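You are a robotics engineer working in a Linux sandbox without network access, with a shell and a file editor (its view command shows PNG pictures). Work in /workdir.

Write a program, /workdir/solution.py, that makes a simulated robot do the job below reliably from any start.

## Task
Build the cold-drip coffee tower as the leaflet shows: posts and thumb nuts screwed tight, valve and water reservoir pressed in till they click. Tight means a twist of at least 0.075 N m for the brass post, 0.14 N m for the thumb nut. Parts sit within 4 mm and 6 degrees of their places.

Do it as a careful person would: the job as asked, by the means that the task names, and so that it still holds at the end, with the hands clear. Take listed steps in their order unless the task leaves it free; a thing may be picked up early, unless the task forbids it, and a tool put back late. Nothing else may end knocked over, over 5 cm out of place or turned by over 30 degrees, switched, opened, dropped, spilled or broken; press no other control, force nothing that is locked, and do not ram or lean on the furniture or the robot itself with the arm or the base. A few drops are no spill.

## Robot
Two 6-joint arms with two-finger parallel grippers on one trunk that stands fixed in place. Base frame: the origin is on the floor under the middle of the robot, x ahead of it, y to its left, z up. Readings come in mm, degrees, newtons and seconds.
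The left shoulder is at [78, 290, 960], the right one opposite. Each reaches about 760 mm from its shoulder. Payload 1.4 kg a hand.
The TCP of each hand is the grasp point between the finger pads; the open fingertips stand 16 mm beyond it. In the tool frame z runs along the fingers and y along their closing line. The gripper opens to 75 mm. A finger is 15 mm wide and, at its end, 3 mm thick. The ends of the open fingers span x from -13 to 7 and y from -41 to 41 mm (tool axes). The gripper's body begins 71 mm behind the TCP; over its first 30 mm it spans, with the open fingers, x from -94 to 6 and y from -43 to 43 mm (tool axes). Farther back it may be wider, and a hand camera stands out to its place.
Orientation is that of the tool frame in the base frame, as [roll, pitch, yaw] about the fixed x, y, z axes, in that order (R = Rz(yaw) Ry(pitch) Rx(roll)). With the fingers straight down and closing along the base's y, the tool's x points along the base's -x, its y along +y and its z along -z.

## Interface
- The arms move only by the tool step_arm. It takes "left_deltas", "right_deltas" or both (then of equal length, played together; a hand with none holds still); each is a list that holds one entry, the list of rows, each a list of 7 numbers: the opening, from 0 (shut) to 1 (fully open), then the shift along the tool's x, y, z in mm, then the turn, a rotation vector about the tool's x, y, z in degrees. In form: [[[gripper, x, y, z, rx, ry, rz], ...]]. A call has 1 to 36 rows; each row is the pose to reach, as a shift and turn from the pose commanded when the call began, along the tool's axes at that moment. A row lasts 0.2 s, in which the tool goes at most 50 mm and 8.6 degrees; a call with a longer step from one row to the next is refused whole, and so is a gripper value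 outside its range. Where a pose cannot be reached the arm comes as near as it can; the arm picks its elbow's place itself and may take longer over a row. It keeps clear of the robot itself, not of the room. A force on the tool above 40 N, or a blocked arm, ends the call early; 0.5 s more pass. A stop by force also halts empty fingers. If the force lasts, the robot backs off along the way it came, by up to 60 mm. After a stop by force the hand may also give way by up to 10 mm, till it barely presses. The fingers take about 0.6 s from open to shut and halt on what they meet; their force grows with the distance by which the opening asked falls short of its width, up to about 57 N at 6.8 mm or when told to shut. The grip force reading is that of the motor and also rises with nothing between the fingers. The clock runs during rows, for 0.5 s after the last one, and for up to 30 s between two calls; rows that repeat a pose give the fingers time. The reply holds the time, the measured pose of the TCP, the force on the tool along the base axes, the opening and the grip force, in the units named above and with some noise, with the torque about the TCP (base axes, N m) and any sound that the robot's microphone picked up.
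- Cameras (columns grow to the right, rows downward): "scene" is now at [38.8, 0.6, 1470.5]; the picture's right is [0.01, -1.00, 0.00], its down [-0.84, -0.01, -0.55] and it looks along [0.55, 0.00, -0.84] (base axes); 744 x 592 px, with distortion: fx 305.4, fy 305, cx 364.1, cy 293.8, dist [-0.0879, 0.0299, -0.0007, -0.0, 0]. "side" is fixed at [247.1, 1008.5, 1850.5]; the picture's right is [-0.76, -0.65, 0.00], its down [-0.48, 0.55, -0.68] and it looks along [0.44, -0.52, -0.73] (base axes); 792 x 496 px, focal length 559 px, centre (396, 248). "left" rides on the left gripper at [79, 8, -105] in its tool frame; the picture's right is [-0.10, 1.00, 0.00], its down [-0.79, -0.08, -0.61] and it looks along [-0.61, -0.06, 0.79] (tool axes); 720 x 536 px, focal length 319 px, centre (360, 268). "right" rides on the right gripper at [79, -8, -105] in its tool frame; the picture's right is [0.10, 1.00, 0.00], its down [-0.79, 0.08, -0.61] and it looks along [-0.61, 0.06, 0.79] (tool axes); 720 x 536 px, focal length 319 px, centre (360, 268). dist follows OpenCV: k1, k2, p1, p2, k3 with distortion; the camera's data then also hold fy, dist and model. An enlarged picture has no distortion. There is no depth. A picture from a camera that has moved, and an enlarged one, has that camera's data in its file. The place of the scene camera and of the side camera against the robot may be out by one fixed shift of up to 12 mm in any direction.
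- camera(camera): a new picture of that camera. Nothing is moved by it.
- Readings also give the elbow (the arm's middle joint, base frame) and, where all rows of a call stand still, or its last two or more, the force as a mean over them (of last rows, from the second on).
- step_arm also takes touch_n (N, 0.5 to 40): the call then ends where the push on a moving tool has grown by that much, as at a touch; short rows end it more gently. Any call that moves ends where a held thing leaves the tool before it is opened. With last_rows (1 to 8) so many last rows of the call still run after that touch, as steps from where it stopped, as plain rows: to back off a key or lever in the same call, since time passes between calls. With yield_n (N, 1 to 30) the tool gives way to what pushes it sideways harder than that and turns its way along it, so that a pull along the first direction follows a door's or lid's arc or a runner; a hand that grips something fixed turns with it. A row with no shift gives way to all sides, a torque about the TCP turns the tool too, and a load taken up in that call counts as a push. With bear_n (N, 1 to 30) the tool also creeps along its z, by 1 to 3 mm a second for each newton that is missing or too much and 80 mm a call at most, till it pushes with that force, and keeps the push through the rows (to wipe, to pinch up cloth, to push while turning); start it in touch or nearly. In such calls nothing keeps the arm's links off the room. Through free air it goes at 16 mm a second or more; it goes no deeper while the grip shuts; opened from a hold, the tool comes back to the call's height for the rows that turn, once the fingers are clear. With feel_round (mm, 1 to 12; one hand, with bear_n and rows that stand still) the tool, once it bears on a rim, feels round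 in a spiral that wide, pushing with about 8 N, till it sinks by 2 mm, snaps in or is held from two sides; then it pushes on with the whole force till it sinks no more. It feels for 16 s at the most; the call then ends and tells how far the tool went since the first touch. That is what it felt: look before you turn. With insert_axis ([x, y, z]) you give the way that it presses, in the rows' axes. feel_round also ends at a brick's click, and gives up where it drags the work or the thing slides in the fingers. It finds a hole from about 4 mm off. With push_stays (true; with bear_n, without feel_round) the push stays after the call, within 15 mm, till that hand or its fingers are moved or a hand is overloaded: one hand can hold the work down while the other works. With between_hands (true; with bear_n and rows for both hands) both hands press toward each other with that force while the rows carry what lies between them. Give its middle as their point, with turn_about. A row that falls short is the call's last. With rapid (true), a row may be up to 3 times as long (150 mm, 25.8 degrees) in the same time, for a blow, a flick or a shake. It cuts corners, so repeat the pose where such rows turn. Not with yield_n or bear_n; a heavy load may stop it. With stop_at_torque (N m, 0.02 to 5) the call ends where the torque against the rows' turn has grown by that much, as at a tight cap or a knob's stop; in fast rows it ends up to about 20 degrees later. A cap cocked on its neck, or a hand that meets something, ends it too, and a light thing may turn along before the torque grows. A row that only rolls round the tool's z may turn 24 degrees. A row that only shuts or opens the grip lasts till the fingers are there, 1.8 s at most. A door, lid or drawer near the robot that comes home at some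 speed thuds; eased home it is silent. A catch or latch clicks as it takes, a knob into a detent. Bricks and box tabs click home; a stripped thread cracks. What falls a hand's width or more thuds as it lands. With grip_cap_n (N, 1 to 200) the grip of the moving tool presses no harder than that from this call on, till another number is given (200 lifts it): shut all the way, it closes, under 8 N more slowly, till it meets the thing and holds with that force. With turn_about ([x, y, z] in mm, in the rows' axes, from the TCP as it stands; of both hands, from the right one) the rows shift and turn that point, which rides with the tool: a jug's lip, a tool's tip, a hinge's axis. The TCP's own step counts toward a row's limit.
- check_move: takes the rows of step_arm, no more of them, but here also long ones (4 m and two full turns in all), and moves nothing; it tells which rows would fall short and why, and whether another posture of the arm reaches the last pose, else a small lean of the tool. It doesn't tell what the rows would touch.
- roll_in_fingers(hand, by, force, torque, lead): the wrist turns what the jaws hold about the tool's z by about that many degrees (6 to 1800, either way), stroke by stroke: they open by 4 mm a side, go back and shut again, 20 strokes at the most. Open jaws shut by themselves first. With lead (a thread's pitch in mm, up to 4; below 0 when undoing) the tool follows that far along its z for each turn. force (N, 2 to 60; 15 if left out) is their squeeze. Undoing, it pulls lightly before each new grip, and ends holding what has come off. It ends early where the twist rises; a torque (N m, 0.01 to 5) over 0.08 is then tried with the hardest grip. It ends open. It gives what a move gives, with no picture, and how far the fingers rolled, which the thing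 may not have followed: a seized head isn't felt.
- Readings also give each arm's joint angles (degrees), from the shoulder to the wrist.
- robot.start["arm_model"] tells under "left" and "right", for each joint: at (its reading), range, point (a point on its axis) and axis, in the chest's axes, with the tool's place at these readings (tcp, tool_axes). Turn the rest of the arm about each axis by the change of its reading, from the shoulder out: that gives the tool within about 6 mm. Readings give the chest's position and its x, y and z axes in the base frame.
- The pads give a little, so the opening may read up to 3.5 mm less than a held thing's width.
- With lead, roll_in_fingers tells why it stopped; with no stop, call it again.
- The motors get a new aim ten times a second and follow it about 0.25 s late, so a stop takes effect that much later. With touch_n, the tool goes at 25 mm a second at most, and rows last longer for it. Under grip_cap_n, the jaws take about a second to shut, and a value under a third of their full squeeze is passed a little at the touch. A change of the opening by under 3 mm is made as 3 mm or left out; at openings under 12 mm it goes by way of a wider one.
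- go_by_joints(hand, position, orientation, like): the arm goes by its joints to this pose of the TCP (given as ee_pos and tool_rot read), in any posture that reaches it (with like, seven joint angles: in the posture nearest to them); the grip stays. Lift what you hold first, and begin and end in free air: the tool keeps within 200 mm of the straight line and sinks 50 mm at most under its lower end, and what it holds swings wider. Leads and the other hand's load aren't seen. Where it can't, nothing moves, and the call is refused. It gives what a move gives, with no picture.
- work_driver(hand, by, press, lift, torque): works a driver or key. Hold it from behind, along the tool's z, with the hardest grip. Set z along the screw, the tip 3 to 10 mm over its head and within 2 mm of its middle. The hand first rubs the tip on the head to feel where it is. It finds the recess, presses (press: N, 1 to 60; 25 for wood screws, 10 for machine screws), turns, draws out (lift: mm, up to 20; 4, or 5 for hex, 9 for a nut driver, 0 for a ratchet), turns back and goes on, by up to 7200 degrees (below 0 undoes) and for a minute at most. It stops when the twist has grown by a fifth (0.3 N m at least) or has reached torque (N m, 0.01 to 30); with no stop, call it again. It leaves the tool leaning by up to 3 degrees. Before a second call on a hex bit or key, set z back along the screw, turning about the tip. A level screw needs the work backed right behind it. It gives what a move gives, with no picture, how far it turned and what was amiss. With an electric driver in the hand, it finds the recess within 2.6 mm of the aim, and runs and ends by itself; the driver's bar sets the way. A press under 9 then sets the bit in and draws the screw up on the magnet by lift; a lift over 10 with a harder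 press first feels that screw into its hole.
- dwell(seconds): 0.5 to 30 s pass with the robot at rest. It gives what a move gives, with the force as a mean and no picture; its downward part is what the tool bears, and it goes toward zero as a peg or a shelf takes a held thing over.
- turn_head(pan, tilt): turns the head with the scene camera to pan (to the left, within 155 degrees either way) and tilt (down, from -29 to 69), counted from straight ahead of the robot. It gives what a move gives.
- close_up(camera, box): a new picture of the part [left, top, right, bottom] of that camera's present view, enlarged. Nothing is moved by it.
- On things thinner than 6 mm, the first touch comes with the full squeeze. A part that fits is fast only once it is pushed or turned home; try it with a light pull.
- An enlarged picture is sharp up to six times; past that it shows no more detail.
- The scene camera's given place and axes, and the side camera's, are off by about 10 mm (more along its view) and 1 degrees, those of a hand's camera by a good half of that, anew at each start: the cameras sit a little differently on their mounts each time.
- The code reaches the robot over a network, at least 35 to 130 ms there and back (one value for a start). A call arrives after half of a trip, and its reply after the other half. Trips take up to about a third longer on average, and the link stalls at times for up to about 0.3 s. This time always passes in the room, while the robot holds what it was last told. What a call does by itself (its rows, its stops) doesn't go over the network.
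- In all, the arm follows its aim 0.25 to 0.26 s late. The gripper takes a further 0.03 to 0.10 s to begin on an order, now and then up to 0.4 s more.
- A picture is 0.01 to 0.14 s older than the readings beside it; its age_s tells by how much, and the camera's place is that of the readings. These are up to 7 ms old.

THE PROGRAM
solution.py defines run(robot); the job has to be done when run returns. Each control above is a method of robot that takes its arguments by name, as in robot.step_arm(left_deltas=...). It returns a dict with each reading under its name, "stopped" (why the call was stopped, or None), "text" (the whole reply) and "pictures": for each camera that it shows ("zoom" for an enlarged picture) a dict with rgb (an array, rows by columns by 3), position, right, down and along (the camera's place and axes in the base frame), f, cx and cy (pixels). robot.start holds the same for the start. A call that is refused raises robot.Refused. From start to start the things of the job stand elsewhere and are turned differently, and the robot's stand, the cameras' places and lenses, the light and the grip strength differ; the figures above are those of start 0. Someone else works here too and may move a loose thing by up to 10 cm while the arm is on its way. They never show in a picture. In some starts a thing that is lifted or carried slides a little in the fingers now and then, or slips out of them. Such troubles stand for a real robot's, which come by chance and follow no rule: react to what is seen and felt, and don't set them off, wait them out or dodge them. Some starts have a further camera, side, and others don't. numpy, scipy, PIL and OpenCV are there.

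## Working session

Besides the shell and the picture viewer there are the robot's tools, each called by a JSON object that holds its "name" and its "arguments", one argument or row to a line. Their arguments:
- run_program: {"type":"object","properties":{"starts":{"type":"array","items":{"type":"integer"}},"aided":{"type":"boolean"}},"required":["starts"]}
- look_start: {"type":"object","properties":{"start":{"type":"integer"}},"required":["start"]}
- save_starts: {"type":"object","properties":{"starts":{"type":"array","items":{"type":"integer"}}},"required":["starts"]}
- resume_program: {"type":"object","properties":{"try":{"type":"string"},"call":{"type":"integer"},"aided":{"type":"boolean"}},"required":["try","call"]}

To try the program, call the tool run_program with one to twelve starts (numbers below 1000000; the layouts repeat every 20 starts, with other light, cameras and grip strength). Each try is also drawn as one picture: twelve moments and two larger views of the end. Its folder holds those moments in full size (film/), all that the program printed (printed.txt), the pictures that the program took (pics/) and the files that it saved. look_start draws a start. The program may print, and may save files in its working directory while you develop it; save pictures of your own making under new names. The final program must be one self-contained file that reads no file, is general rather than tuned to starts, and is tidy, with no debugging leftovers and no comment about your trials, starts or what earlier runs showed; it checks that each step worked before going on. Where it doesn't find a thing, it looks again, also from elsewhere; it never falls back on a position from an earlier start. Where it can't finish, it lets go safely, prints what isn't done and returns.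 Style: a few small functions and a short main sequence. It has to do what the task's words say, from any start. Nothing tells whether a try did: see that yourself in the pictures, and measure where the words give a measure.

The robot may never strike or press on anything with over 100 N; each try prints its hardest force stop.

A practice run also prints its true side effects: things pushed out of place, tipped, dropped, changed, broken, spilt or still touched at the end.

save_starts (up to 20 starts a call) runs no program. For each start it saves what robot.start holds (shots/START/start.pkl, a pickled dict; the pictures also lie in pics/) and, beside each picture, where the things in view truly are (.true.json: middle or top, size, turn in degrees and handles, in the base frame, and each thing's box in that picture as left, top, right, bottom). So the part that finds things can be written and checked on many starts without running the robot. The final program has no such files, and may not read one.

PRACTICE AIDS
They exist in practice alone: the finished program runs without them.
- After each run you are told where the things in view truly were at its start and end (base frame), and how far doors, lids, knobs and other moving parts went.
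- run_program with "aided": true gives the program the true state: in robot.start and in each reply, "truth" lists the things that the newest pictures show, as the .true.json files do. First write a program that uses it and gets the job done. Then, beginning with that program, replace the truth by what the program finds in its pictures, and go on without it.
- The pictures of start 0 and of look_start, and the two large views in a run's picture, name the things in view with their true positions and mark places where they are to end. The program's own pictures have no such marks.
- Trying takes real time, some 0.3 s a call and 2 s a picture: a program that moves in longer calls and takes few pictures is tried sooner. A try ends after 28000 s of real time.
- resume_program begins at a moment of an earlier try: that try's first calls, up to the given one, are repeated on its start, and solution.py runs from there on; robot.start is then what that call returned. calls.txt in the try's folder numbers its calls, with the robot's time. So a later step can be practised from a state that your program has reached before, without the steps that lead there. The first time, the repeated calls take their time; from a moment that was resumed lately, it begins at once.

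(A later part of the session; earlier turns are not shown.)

```bash
cd /workdir; cd dev; ls; cat sv_false.txt | tail -60; cat sv_all.txt | tail -80
```

```text
__pycache__
ba.py
build.sh
cal_006_start1.pkl
cal_006_start10.pkl
cal_006_start13.pkl
cells
cells_old
cells_v2
collect.py
colours.pkl
conf.py
dbg.py
drop.py
drop.sh
dry.py
dry.sh
dry30.txt
dry_all.txt
dv.py
e1.py
e2.py
e3.py
e4.py
errs.pkl
exp1.py
exp2.py
exp3.py
exp4.py
exp5.py
kin.py
kin0.py
lab.py
mv.sh
src
st.py
stub.py
sub.py
sv.sh
sv34.txt
sv_all.txt
sv_false.txt
sv_time.txt
t1.py
t10.py
t11.py
t12.py
t13.py
t14.py
t15.py
t16.py
t17.py
t18.py
t19.py
t2.py
t20.py
t21.py
t22.py
t23.py
t24.py
t25.py
t26.py
t3.py
t30.py
t31.py
t32.py
t33.py
t34.py
t35.py
t36.py
t37.py
t38.py
t4.py
t40.py
t41.py
t42.py
t43.py
t44.py
t45.py
t46.py
t47.py
t48.py
t49.py
t5.py
t50.py
t51.py
t52.py
t53.py
t54.py
t55.py
t56.py
t57.py
t58.py
t59.py
t6.py
t7.py
t8.py
t9.py
tile.py
tower.py
tower_v1.py
tower_v2.py
tower_v3.py
tower_v4.py
true_reservoir.pkl
true_valve.pkl
truecams.pkl
truths.py
ba7 bl78 wi92 na92 po89 po88 fl69 ch8 fi76 sp85 nu78 nu75 va71 re73 co85 
29 247s missing [] [('reservoir', 476)] dz -1.3 rot [-0.06 0.05 0.9 ] menu [ 95. 217.] [ 510. -214. -1.] [ 496. -667. -180.]
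FALSE po89 fl34 ch35 fi58 sp45 nu56 va19 re57 co41 
ba73 bl81 wi86 na83 po89 po86 fl68 ch79 fi8 sp9 nu8 nu75 va92 re72 co8 
23 329s missing [] [] dz -1.1 rot [-0.07 0.01 0.03] menu [ 510. -210. 1.] [ 495. -668. 180.]
FALSE po47 fl53 ch48 fi61 sp41 nu52 va25 re51 co43 
ba74 bl84 wi92 na9 po85 po84 fl66 ch83 fi79 sp91 nu83 nu81 va85 re69 co83 
32 123s missing [] [] dz -1.0 rot [-0.05 0.02 -0.58] menu [ 95. 216.] [ 511. -216. -2.] [ 495. -668. 180.]
FALSE po98 fl53 ch41 fi61 sp48 nu66 va33 re47 co42 
ba62 bl79 wi94 na92 po86 po85 fl68 ch73 fi78 sp81 nu83 nu82 va58 re78 co87 
34 141s missing [] [] dz -0.7 rot [-0.06 0.1 0.35] menu [ 500. -213. -0.] [ 495. -668. -180.]
FALSE po42 fl56 ch48 fi49 sp39 nu38 va29 re37 co53 
ba71 bl82 wi89 na88 po94 po93 fl66 ch81 fi76 sp88 nu77 nu74 va9 re82 co81 
36 148s missing [] [] dz -0.9 rot [-0.02 0.08 0.69] menu [ 95. 215.] [ 497. -224. 0.] [ 495. -667. -180.]
FALSE po91 fl44 ch44 fi6 sp39 nu49 va38 re48 co42 
ba75 bl84 wi93 na92 po93 po92 fl7 ch81 fi75 sp83 nu77 nu77 va81 re54 co85 
25 148s missing [] [] dz -1.0 rot [-0.06 -0.04 0.63] menu [ 96. 216.] [ 495. -217. -1.] [ 495. -667. 180.]
FALSE po78 fl76 ch39 fi6 sp39 nu49 va32 re36 co48 
ba73 bl78 wi93 na9 po92 po89 fl72 ch84 fi81 sp87 nu76 nu75 va87 re8 co88 
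21 131s missing [] [] dz -1.2 rot [-0.09 0.01 1.07] menu [ 95. 215.] [ 508. -221. -2.] [ 496. -667. -179.]
ba72 bl79 wi92 na91 po93 po92 fl72 ch8 fi79 sp87 nu81 nu71 va71 re75 co77 
20 143s missing [] [] dz -1.2 rot [-0.05 -0.01 0.5 ] menu [ 492. -217. -3.] [ 494. -667. 180.]
ba72 bl75 wi92 na87 po9 po89 fl7 ch81 fi73 sp8 nu78 nu76 va75 re71 co83 
24 89s missing [] [] dz -1.3 rot [-0.09 0.02 1.06] menu [ 500. -213. 2.] [ 496. -667. -179.]
ba75 bl85 wi91 na86 po92 po91 fl65 ch84 fi78 sp9 nu83 nu81 va88 re68 co84 
22 132s missing [] [] dz -1.0 rot [-0.01 -0.05 -0.29] menu [ 95. 216.] [ 495. -214. 1.] [ 496. -667. -180.]
ba75 bl84 wi77 na87 po92 po91 fl68 ch64 fi77 sp85 nu82 nu81 va91 re92 co83 
26 126s missing [] [] dz -1.1 rot [-0.1 -0.05 -0.36] menu [ 95. 215.] [ 497. -214. -1.] [ 496. -667. -180.]
ba74 bl75 wi91 na91 po93 po91 fl67 ch74 fi77 sp89 nu85 nu81 va87 re8 co84 
27 118s missing [] [] dz -1.3 rot [-0.02 0.02 0.54] menu [ 96. 216.] [ 497. -213. -0.] [ 496. -668. -179.]
ba71 bl78 wi9 na92 po92 po91 fl65 ch81 fi79 sp92 nu82 nu8 va86 re72 co84 
28 127s missing [] [] dz -1.1 rot [-0.06 0.01 0.63] menu [ 95. 215.] [ 507. -219. -1.] [ 495. -668. 180.]
ba71 bl83 wi91 na91 po91 po9 fl73 ch76 fi74 sp88 nu8 nu78 va84 re68 co86 
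30 135s missing [] [] dz -1.3 rot [-0.02 0.02 0.21] menu [ 95. 216.] [ 504. -215. 1.] [ 496. -667. -180.]
ba75 bl86 wi91 na92 po93 po93 fl69 ch82 fi79 sp87 nu84 nu81 va89 re84 co86 
31 127s missing [] [] dz -0.9 rot [-0.05 0.01 -1.28] menu [ 96. 216.] [ 497. -215. 0.] [ 495. -667. -180.]
ba77 bl78 wi92 na93 po92 po9 fl64 ch76 fi76 sp88 nu82 nu8 va89 re66 co86 
33 103s missing [] [] dz -1.1 rot [-0.04 -0.03 -0.61] menu [ 95. 215.] [ 498. -213. 1.] [ 497. -668. -180.]
ba74 bl83 wi79 na9 po88 po88 fl71 ch83 fi79 sp9 nu82 nu79 va89 re77 co85 
35 103s missing [] [] dz -1.3 rot [-0.01 0. -0.27] menu [ 95. 216.] [ 508. -213. -2.] [ 495. -668. 180.]
ba76 bl85 wi92 na92 po84 po84 fl74 ch83 fi79 sp9 nu79 nu76 va86 re59 co83 
37 119s missing [] [] dz -1.1 rot [-0.01 0.09 0.42] menu [ 96. 217.] [ 514. -214. -1.] [ 496. -667. -180.]
ba69 bl67 wi92 na92 po83 po82 fl71 ch83 fi73 sp9 nu78 nu76 va92 re77 co8 
38 95s missing [] [] dz -1.1 rot [-0.09 -0.09 1.3 ] menu [ 95. 216.] [ 512. -212. 0.] [ 496. -667. -179.]
ba72 bl8 wi82 na9 po91 po88 fl63 ch7 fi72 sp87 nu8 nu78 va95 re64 co85 
39 148s missing [] [] dz -0.9 rot [-0.03 0.06 0.51] menu [ 498. -215. 1.] [ 494. -668. 180.]
```

```bash
cd /workdir/dev; wc src/*; cat src/70_handling.py
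```

```text
   181    793   5591 src/10_geometry.py
   220   1210   9574 src/20_solids.py
    77    792   5199 src/25_parts.py
   207   1273  10435 src/30_vision.py
   231   1413  12350 src/40_arm.py
   190   1291  10591 src/45_cell.py
   169   1237   8811 src/50_grips.py
   206   1401  10640 src/60_survey.py
   335   2128  16122 src/70_handling.py
   183   1191   9259 src/80_fastening.py
    78    329   2882 src/90_main.py
  2077  13058 101454 total
# ---------------------------------------------------------------- handling the parts

TIGHT, CLICKS = {"post": 0.075, "nut": 0.14}, ("valve", "reservoir")  # the twist asked for (N m); what is pressed in
Seat = collections.namedtuple("Seat", "height rest gates")

# A part's height over the base's top, how much higher it rests till it is screwed or pressed home,
# and the heights over its seat at which it meets something that it has to be lined up with.
SEATS = {"post": Seat(0, 4, [11.5]), "flask": Seat(0, 0, [6]), "wide shelf": Seat(90, 0, [134, 116]),
         "chamber": Seat(86, 0, [16]), "filter": Seat(105, 0, [47]), "spreader": Seat(145, 0, [7]),
         "narrow shelf": Seat(205, 0, [19]), "nut": Seat(217.5, 6, [7.5]), "valve": Seat(195.3, 2, [18]),
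         "reservoir": Seat(228.4, 2, [15]), "cover": Seat(306.5, 0, [7])}
HOLDERS = {"chamber": "wide shelf", "filter": "chamber", "spreader": "chamber", "valve": "narrow shelf", "reservoir": "valve",
           "cover": "reservoir"}

# How far a part may have shifted (mm) and turned (degrees) since it was last seen.
HELD, RESTING = np.array([2, 1, 2, 2, 3, 2]), np.array([2, 2, 2, 2, 2, 2])
NUDGED, LOOSE_FIT = np.array([0.7, 0.7, 0.05, 0.05, 0.05, 0.5]), np.array([0.4, 0.4, 0, 0, 0, 0.15])


def watch(cell, arm, point):
    """Brings the other hand to where its camera sees the point from another side."""
    helper, seen_along = arm.partner, bearing(point - arm.camera.world[:3, 3])
    choices = []
    for heading, dip, distance in itertools.product(range(-110, 111, 10), (30, 42, 55, 70), (220, 280, 350, 430)):
        T = tool_pose(point, heading, dip) @ shift(-CAMERA_IN_TOOL - distance * unit([-0.3, 0, 1]))
        q = helper.posture_for(T, 6)
        if q is not None:
            choices.append((distance / 100 + 5 * abs(np.cos(np.radians(heading - seen_along))) + strain([q]) / 4, T, q))
    near = point + arc(0, 0, 12)[::6] @ np.eye(3)[:2]
    for _, T, q in sorted(choices, key=first):
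        hidden = any(body.hides(near, apply(T, CAMERA_IN_TOOL), 2).any() for body in arm.bodies)
        if not hidden and cell.clearance(helper, [q], 75)[0] > 50:
            helper.opening = 75.0
            with contextlib.suppress(NoWay):
                return cell.travel(helper, q)


def sight(cell, arm, part, freedom, point=None):
    """Measures a part's pose anew, and the base's with it."""
    point = part.middle if point is None else point
    tower = [other for other in cell.parts if cell.base in other.chain() and length((point - cell.base.middle)[:2]) < 100]
    freedoms = {other: LOOSE_FIT for other in cell.parts if other.parent is cell.base and other.name not in TIGHT}
    for reach in (6, 18):
        freedoms.update({cell.base: NUDGED * reach / 6, part: np.multiply(freedom, reach / 6)})
        before = [(body, body.T) for body in freedoms]
        matches = cell.look(arm, point, freedoms, reach)
        amiss = [bodies[0] for bodies in ([part], tower) if agreement({b: matches[b] for b in bodies}, 25, 0.6) < cell.strictness]
        if not amiss:
            return
        for body, T in before:
            body.T = T
    raise Trouble(f"the {amiss[0].name} is not where it was expected")


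def glance(cell, arm, part, freedom):
    """Like sight, but goes on with what was known where the part does not show well."""
    with contextlib.suppress(Trouble):
        sight(cell, arm, part, freedom)


def grasp(arm, grip, force=30):
    arm.grip(force)
    arm.heard = ""
    if not -5 < arm.gap - grip.width < 3:
        arm.spread(open_gap(grip))
        raise Trouble(f"the {arm.name} hand did not get its grip")


def release(reach):
    arm = reach.arm
    arm.held.attach(None)
    arm.held = None
    arm.spread(open_gap(reach.grip, RELEASE))
    arm.glide(shift(reach.away) @ arm.hand.world, 10)


def comes_up(arm, move):
    """Lifts the held part in short steps, and gives up if the hand is held back, so that nothing else is carried off."""
    start, count = arm.hand.world, int(length(move) / 19) + 1
    for goal in (shift(move * (k + 1) / count) @ start for k in range(count)):
        arm.glide(goal, 8)
        if goal[2, 3] - arm.hand.world[2, 3] > 10:
            arm.glide(start, 8)
            return False
    return True


def leave_stuck(cell, arm):
    """Lets go of a part that does not come up; in the tower, its thread or catch has taken."""
    part = arm.held
    release(Reach(0, arm, held_grip(arm), None, -50 * arm.hand.world[:3, 2]))
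    x, y, _ = apply(inv(cell.base.world), part.middle)
    if part.name in (*TIGHT, *CLICKS) and abs(x) < 85 and abs(y) < 8:
        part.attach(cell.base)
    raise Trouble(f"the {part.name} is stuck")


def lift_off(cell, arm):
    """Lifts the part just grasped: straight up, or aslant where something overhangs it."""
    def room(move):
        way = [shift(move * share) @ arm.hand.world for share in (0.15, 0.3, 0.5, 0.75, 1)]
        return min(cell.room(arm, way, [cell.furniture[1]]), 3)

    moves = [PICK_LIFT * UP] + [np.r_[aside, PICK_LIFT] for r in (15, 35, 70) for aside in arc(0, 0, r)[::4]]
    seated = arm.held.world[2, 2] > 0.99 and (arm.held.world[2, 3] > TABLE + 10 or arm.held.name in CLICKS)
    move = moves[0] if seated or room(moves[0]) == 3 else max(moves, key=lambda move: room(move) - length(move) / 50)
    if not comes_up(arm, move):
        leave_stuck(cell, arm)


def pick(cell, part, reach):
    arm, before = reach.arm, part.world
    arm.opening = min(reach.grip.width + 30, 75)
    cell.travel(arm, arm.posture_for(shift(reach.away) @ reach.tool))
    sight(cell, arm, part, 2 * NUDGED)
    if length(part.world[:3, 3] - before[:3, 3]) > 5:
        raise Trouble(f"the {part.name} has been moved")
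    arm.opening = open_gap(reach.grip)
    tool = part.world @ inv(before) @ reach.tool
    arm.glide(shift(reach.away / 2) @ tool, 15, free=True)
    arm.home_in(tool, 10)
    grasp(arm, reach.grip)
    arm.held = part
    part.attach(arm.hand)
    lift_off(cell, arm)


def hand_over(cell, part, giver, take):
    """Passes the part to the other hand."""
    sight(cell, giver, part, HELD)
    give = Reach(0, giver, held_grip(giver), None, None)
    meeting = next(filter(None, (find_meeting(cell, part, give, take) for _ in range(4))), None)
    if not meeting:
        raise Trouble(f"the hands cannot meet at the {part.name}")
    taker, take = take.arm, meeting[1]
    with posed(giver, meeting[0], giver.gap):
        local = inv(part.world) @ take.tool
    cell.travel(giver, meeting[0])
    taker.opening = open_gap(take.grip)
    cell.travel(taker, taker.posture_for(shift(take.away) @ take.tool))
    for back in (18, 0):
        sight(cell, taker, part, HELD)
        taker.home_in(part.world @ local @ shift(0, 0, -back), 12)
    grasp(taker, take.grip)
    giver.spread(open_gap(give.grip))
    giver.held, taker.held = None, part
    part.attach(taker.hand)
    giver.glide(giver.hand.world @ shift(0, 0, -50), 12)
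    cell.park(giver)
    sight(cell, taker, part, HELD)


def put_down(cell, arm):
    """Lays the held part on a free spot of the table that both hands reach."""
    part, others = arm.held, [other for other in cell.parts if other is not arm.held] + cell.furniture[2:]
    glance(cell, arm, part, HELD)
    upright, lying = restings(part.name)
    poses = upright * (part.name not in (*CLICKS, "post")) + sorted(lying, key=lambda T: 3 * abs(T[2, 2]) - T[0, 2])
    spots = apply(cell.furniture[1].T, [(x, y, 0) for x in range(70, 300, 20) for y in range(-70, -500 - x, -20)])
    costs = length(spots[:, :2] - (400, 0)) - 5 * np.min([other.distance(spots + 10 * UP, 110) for other in others], 0)
    for T, spot in itertools.product(poses, spots[np.argsort(costs)[:40:4]]):
        reach = find_reach(cell, arm, held_grip(arm), part, shift(spot) @ T, PICK_LIFT, RELEASE)
        if reach and apart([part.at(shift(spot) @ T)], others) > 15:
            cell.travel(arm, arm.posture_for(shift(0, 0, PICK_LIFT) @ reach.tool))
            glance(cell, arm, part, HELD)
            arm.glide(shift(0, 0, -2) @ reach.tool, 6)
            return release(reach)
    raise Trouble(f"there is no place to put the {part.name} down")


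def drag_out(cell, part):
    """Slides a low part toward the free middle of the table, with the shut fingertips on it; tells whether it could."""
    column = part.middle + np.outer(np.arange(20, -10, -0.5), UP)
    touch = column[np.argmax(part.distance(column) < 0.3)]
    others = [other for other in cell.parts if other is not part] + cell.furniture[2:]
    moves, choices = arc(0, 0, 65) @ np.eye(3)[:2], []
    move = min(moves, key=lambda move: length((touch + move)[:2]) - 2 * apart([part.at(shift(move) @ part.T)], others))
    for arm, heading, (dip, roll) in itertools.product(cell.arms, range(-45, 46, 15), POKES):
        T = tool_pose(touch, bearing(touch - arm_root(arm.side)) + heading, dip, roll) @ shift(-FINGERTIP)
        way = [arm.posture_for(shift(step) @ T, 2.5) for step in (40 * UP, 0 * UP, move, move + 40 * UP)]
        choices.append((strain(way) - dip / 10, arm, T, way))
    for cost, arm, T, way in sorted(choices, key=first):
        if cost < np.inf and cell.clearance(arm, way, 0, [part], 6).min() > 2:
            arm.spread(0)
            cell.travel(arm, way[0])
            sight(cell, arm, part, NUDGED)
            for step in (-4 * UP, move - 4 * UP, move + 40 * UP):
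                arm.glide(shift(step) @ T, 6)
            part.T = shift(move) @ part.T
            return True


def bring_nearer(cell, part):
    """Moves a part that lies or is held badly to a better place; the fingers may graze a neighbour to get at it."""
    for room in () if part.parent else (1.2, -0.5, -2, -3.5):
        starts = list(reaches(cell, part, part.world, PICK_LIFT, 14, room))
        if starts:
            pick(cell, part, min(starts, key=first))
            break
        flat = part.name in ("spreader", "cover") and abs(part.T[2, 2]) > 0.99
        if (flat or room < -3 and part.name in PINCHES and part.middle[2] < TABLE + 20) and drag_out(cell, part):
            break
    for arm in cell.arms:
        if arm.held:
            put_down(cell, arm)


def fetch(cell, part, goal, lift):
    """Gets the part into a hand that can take it to its goal, and returns that hand's Reach there."""
    for arm in cell.arms:
        reach = arm.held is part and find_reach(cell, arm, held_grip(arm), part, goal, lift, RELEASE)
        if reach:
            return reach
    plan = plan_grips(cell, part, goal, lift)
    if not plan:
        bring_nearer(cell, part)
        raise Trouble(f"the {part.name} had to be laid better first")
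    if plan[0].arm.held is not part:
        pick(cell, part, plan[0])
    for give, take in zip(plan, plan[1:]):
        hand_over(cell, part, give.arm, take)
    arm = plan[-1].arm
    for grip, room in itertools.product((held_grip(arm), plan[-1].grip), (1.2, -0.5)):
        reach = find_reach(cell, arm, grip, part, goal, lift, RELEASE, room)
        if reach:
            return reach
    raise Trouble(f"the {part.name} sits badly in the hand")


def seat_of(cell, part, x):
    """The pose of the part in the tower, turned as little from its present one as its symmetry allows."""
    place = next((holder.T[:2, 3] for holder in cell.named(HOLDERS.get(part.name)) if holder.parent is cell.base), (x, 0))
    seat, R = cell.base.world @ shift(*place, BASE_TOP + SEATS[part.name].height), part.world[:3, :3]
    if part.name in PINCHES:
        return pose(swing(R[:, 2], seat[:3, 2]) @ R, seat[:3, 3])
    return min((seat @ S for S in symmetries(part.name)), key=lambda T: length(turn_vector(R.T @ T[:3, :3])))


def off_seat(cell, part, x):
    """How far the part is beside its seat and over it (mm), and how far it is turned from it (degrees)."""
    miss = inv(seat_of(cell, part, x)) @ part.world
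    ends = np.outer([-1, 1], [0 if part.name in PINCHES else POST_SPAN, 0, 0])
    return length((apply(miss, ends) - ends)[:, :2]).max(), miss[2, 3], length(turn_vector(miss))


def hold_over(cell, arm, x, offset, pace, free):
    """Moves the held part to an offset from its seat."""
    arm.glide(shift(offset) @ seat_of(cell, arm.held, x) @ inv(arm.held.T), pace, free)


def pass_gate(cell, arm, x, gate, rest):
    """Lowers the held part through a gate, lining it up on the way; where it catches, lifts it and tries again."""
    part = arm.held
    for attempt in range(14):
        if attempt and not comes_up(arm, (gate + 18 - off_seat(cell, part, x)[1]) * UP):
            return
        aim = np.r_[DICE.normal(0, 0.08 * attempt, 2), 0]
        for height in (18, 12, 7, 3.5):
            hold_over(cell, arm, x, aim + (gate + height) * UP, 6, True)
            if height == 12:
                sight(cell, arm, part, HELD, part.world[:3, 3])
        if off_seat(cell, part, x)[0] < 1.6 + 0.2 * attempt:
            hold_over(cell, arm, x, aim + max(gate - 9, rest - 3) * UP, 3, False)
            sight(cell, arm, part, HELD, part.world[:3, 3])
            aside, height, turned = off_seat(cell, part, x)
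            if height < max(gate - 4, rest + 2.5) and aside < 3 and turned < 4:
                return
    raise Trouble(f"the {part.name} does not go in")


def deepest(cell, part):
    """How near to its seat the fingers can take the filter, down in the chamber."""
    def is_reached(z):
        return any(reaches(cell, part, shift(0, 0, z) @ seat_of(cell, part, 0), SEATS[part.name].gates[0] + 26 - z, RELEASE, 2.5))

    return next(filter(is_reached, range(8, 20, 3)), 20)


def set_in(cell, part, x):
    """Fetches a part and lowers it onto its seat; returns the Reach of the hand that still holds it."""
    seat = SEATS[part.name]._replace(rest=deepest(cell, part)) if part.name == "filter" else SEATS[part.name]
    lift = seat.gates[0] + min(20, 26 - seat.rest)
    reach = fetch(cell, part, shift(0, 0, seat.rest) @ seat_of(cell, part, x), lift)
    arm = reach.arm
    cell.travel(arm, arm.posture_for(shift(0, 0, lift) @ reach.tool))
    watch(cell, arm, seat_of(cell, part, x)[:3, 3] + seat.gates[0] * UP)
    sight(cell, arm, part, HELD, part.world[:3, 3])
    for gate in seat.gates:
        pass_gate(cell, arm, x, gate, seat.rest)
    for height in np.arange(seat.rest - 1.5, seat.gates[-1] - 9, 36)[::-1]:
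        hold_over(cell, arm, x, height * UP, 6, False)
        sight(cell, arm, part, HELD, part.world[:3, 3])
    return reach


def let_go(cell, reach, x):
    """Leaves the held part in the tower, and checks that it sits there."""
    arm, part = reach.arm, reach.arm.held
    release(reach)
    part.T = shift(0, 0, SEATS[part.name].rest * (part.name in TIGHT)) @ seat_of(cell, part, x)
    sight(cell, arm, part, RESTING, part.world[:3, 3] + 20 * UP)
    aside, height, turned = off_seat(cell, part, x)
    if aside > 3.5 or height > 3.5 + SEATS[part.name].rest * (part.name in TIGHT) or turned > 5.5:
        raise Trouble(f"the {part.name} does not sit well")
    if part.name not in TIGHT:
        seated = part.at(seat_of(cell, part, x))
        part.T = shift((part.middle - seated.middle) * (1, 1, 0)) @ seated.T
    part.attach(cell.base)


def draw_out(cell, arm):
    """Lifts the held part straight up till it is clear of the other parts."""
    part, others = arm.held, [other for other in cell.parts if other is not arm.held]
    rises = (z for z in range(0, 170, 10) if apart([part.at(shift(0, 0, z) @ part.world)], others) > 6)
    rise = next(rises, 0)
    if rise and not comes_up(arm, max(rise, 30) * UP):
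        leave_stuck(cell, arm)


def stand_back(cell):
    """Ends whatever the hands were doing, and takes the empty ones out of the way."""
    for arm in sorted(cell.arms, key=lambda arm: (arm.push, -length(arm.hand.world[:3, 3] - cell.base.middle))):
        if arm.held and not arm.still_holds():
            cell.lose(arm.held)
            arm.held = None
        if arm.push:
            arm.send([arm.posture] * 6)
        if arm.held:
            draw_out(cell, arm)
            continue
        if arm.gap > arm.opening + 2:
            arm.spread(arm.gap + RELEASE)
        cell.park(arm)
```

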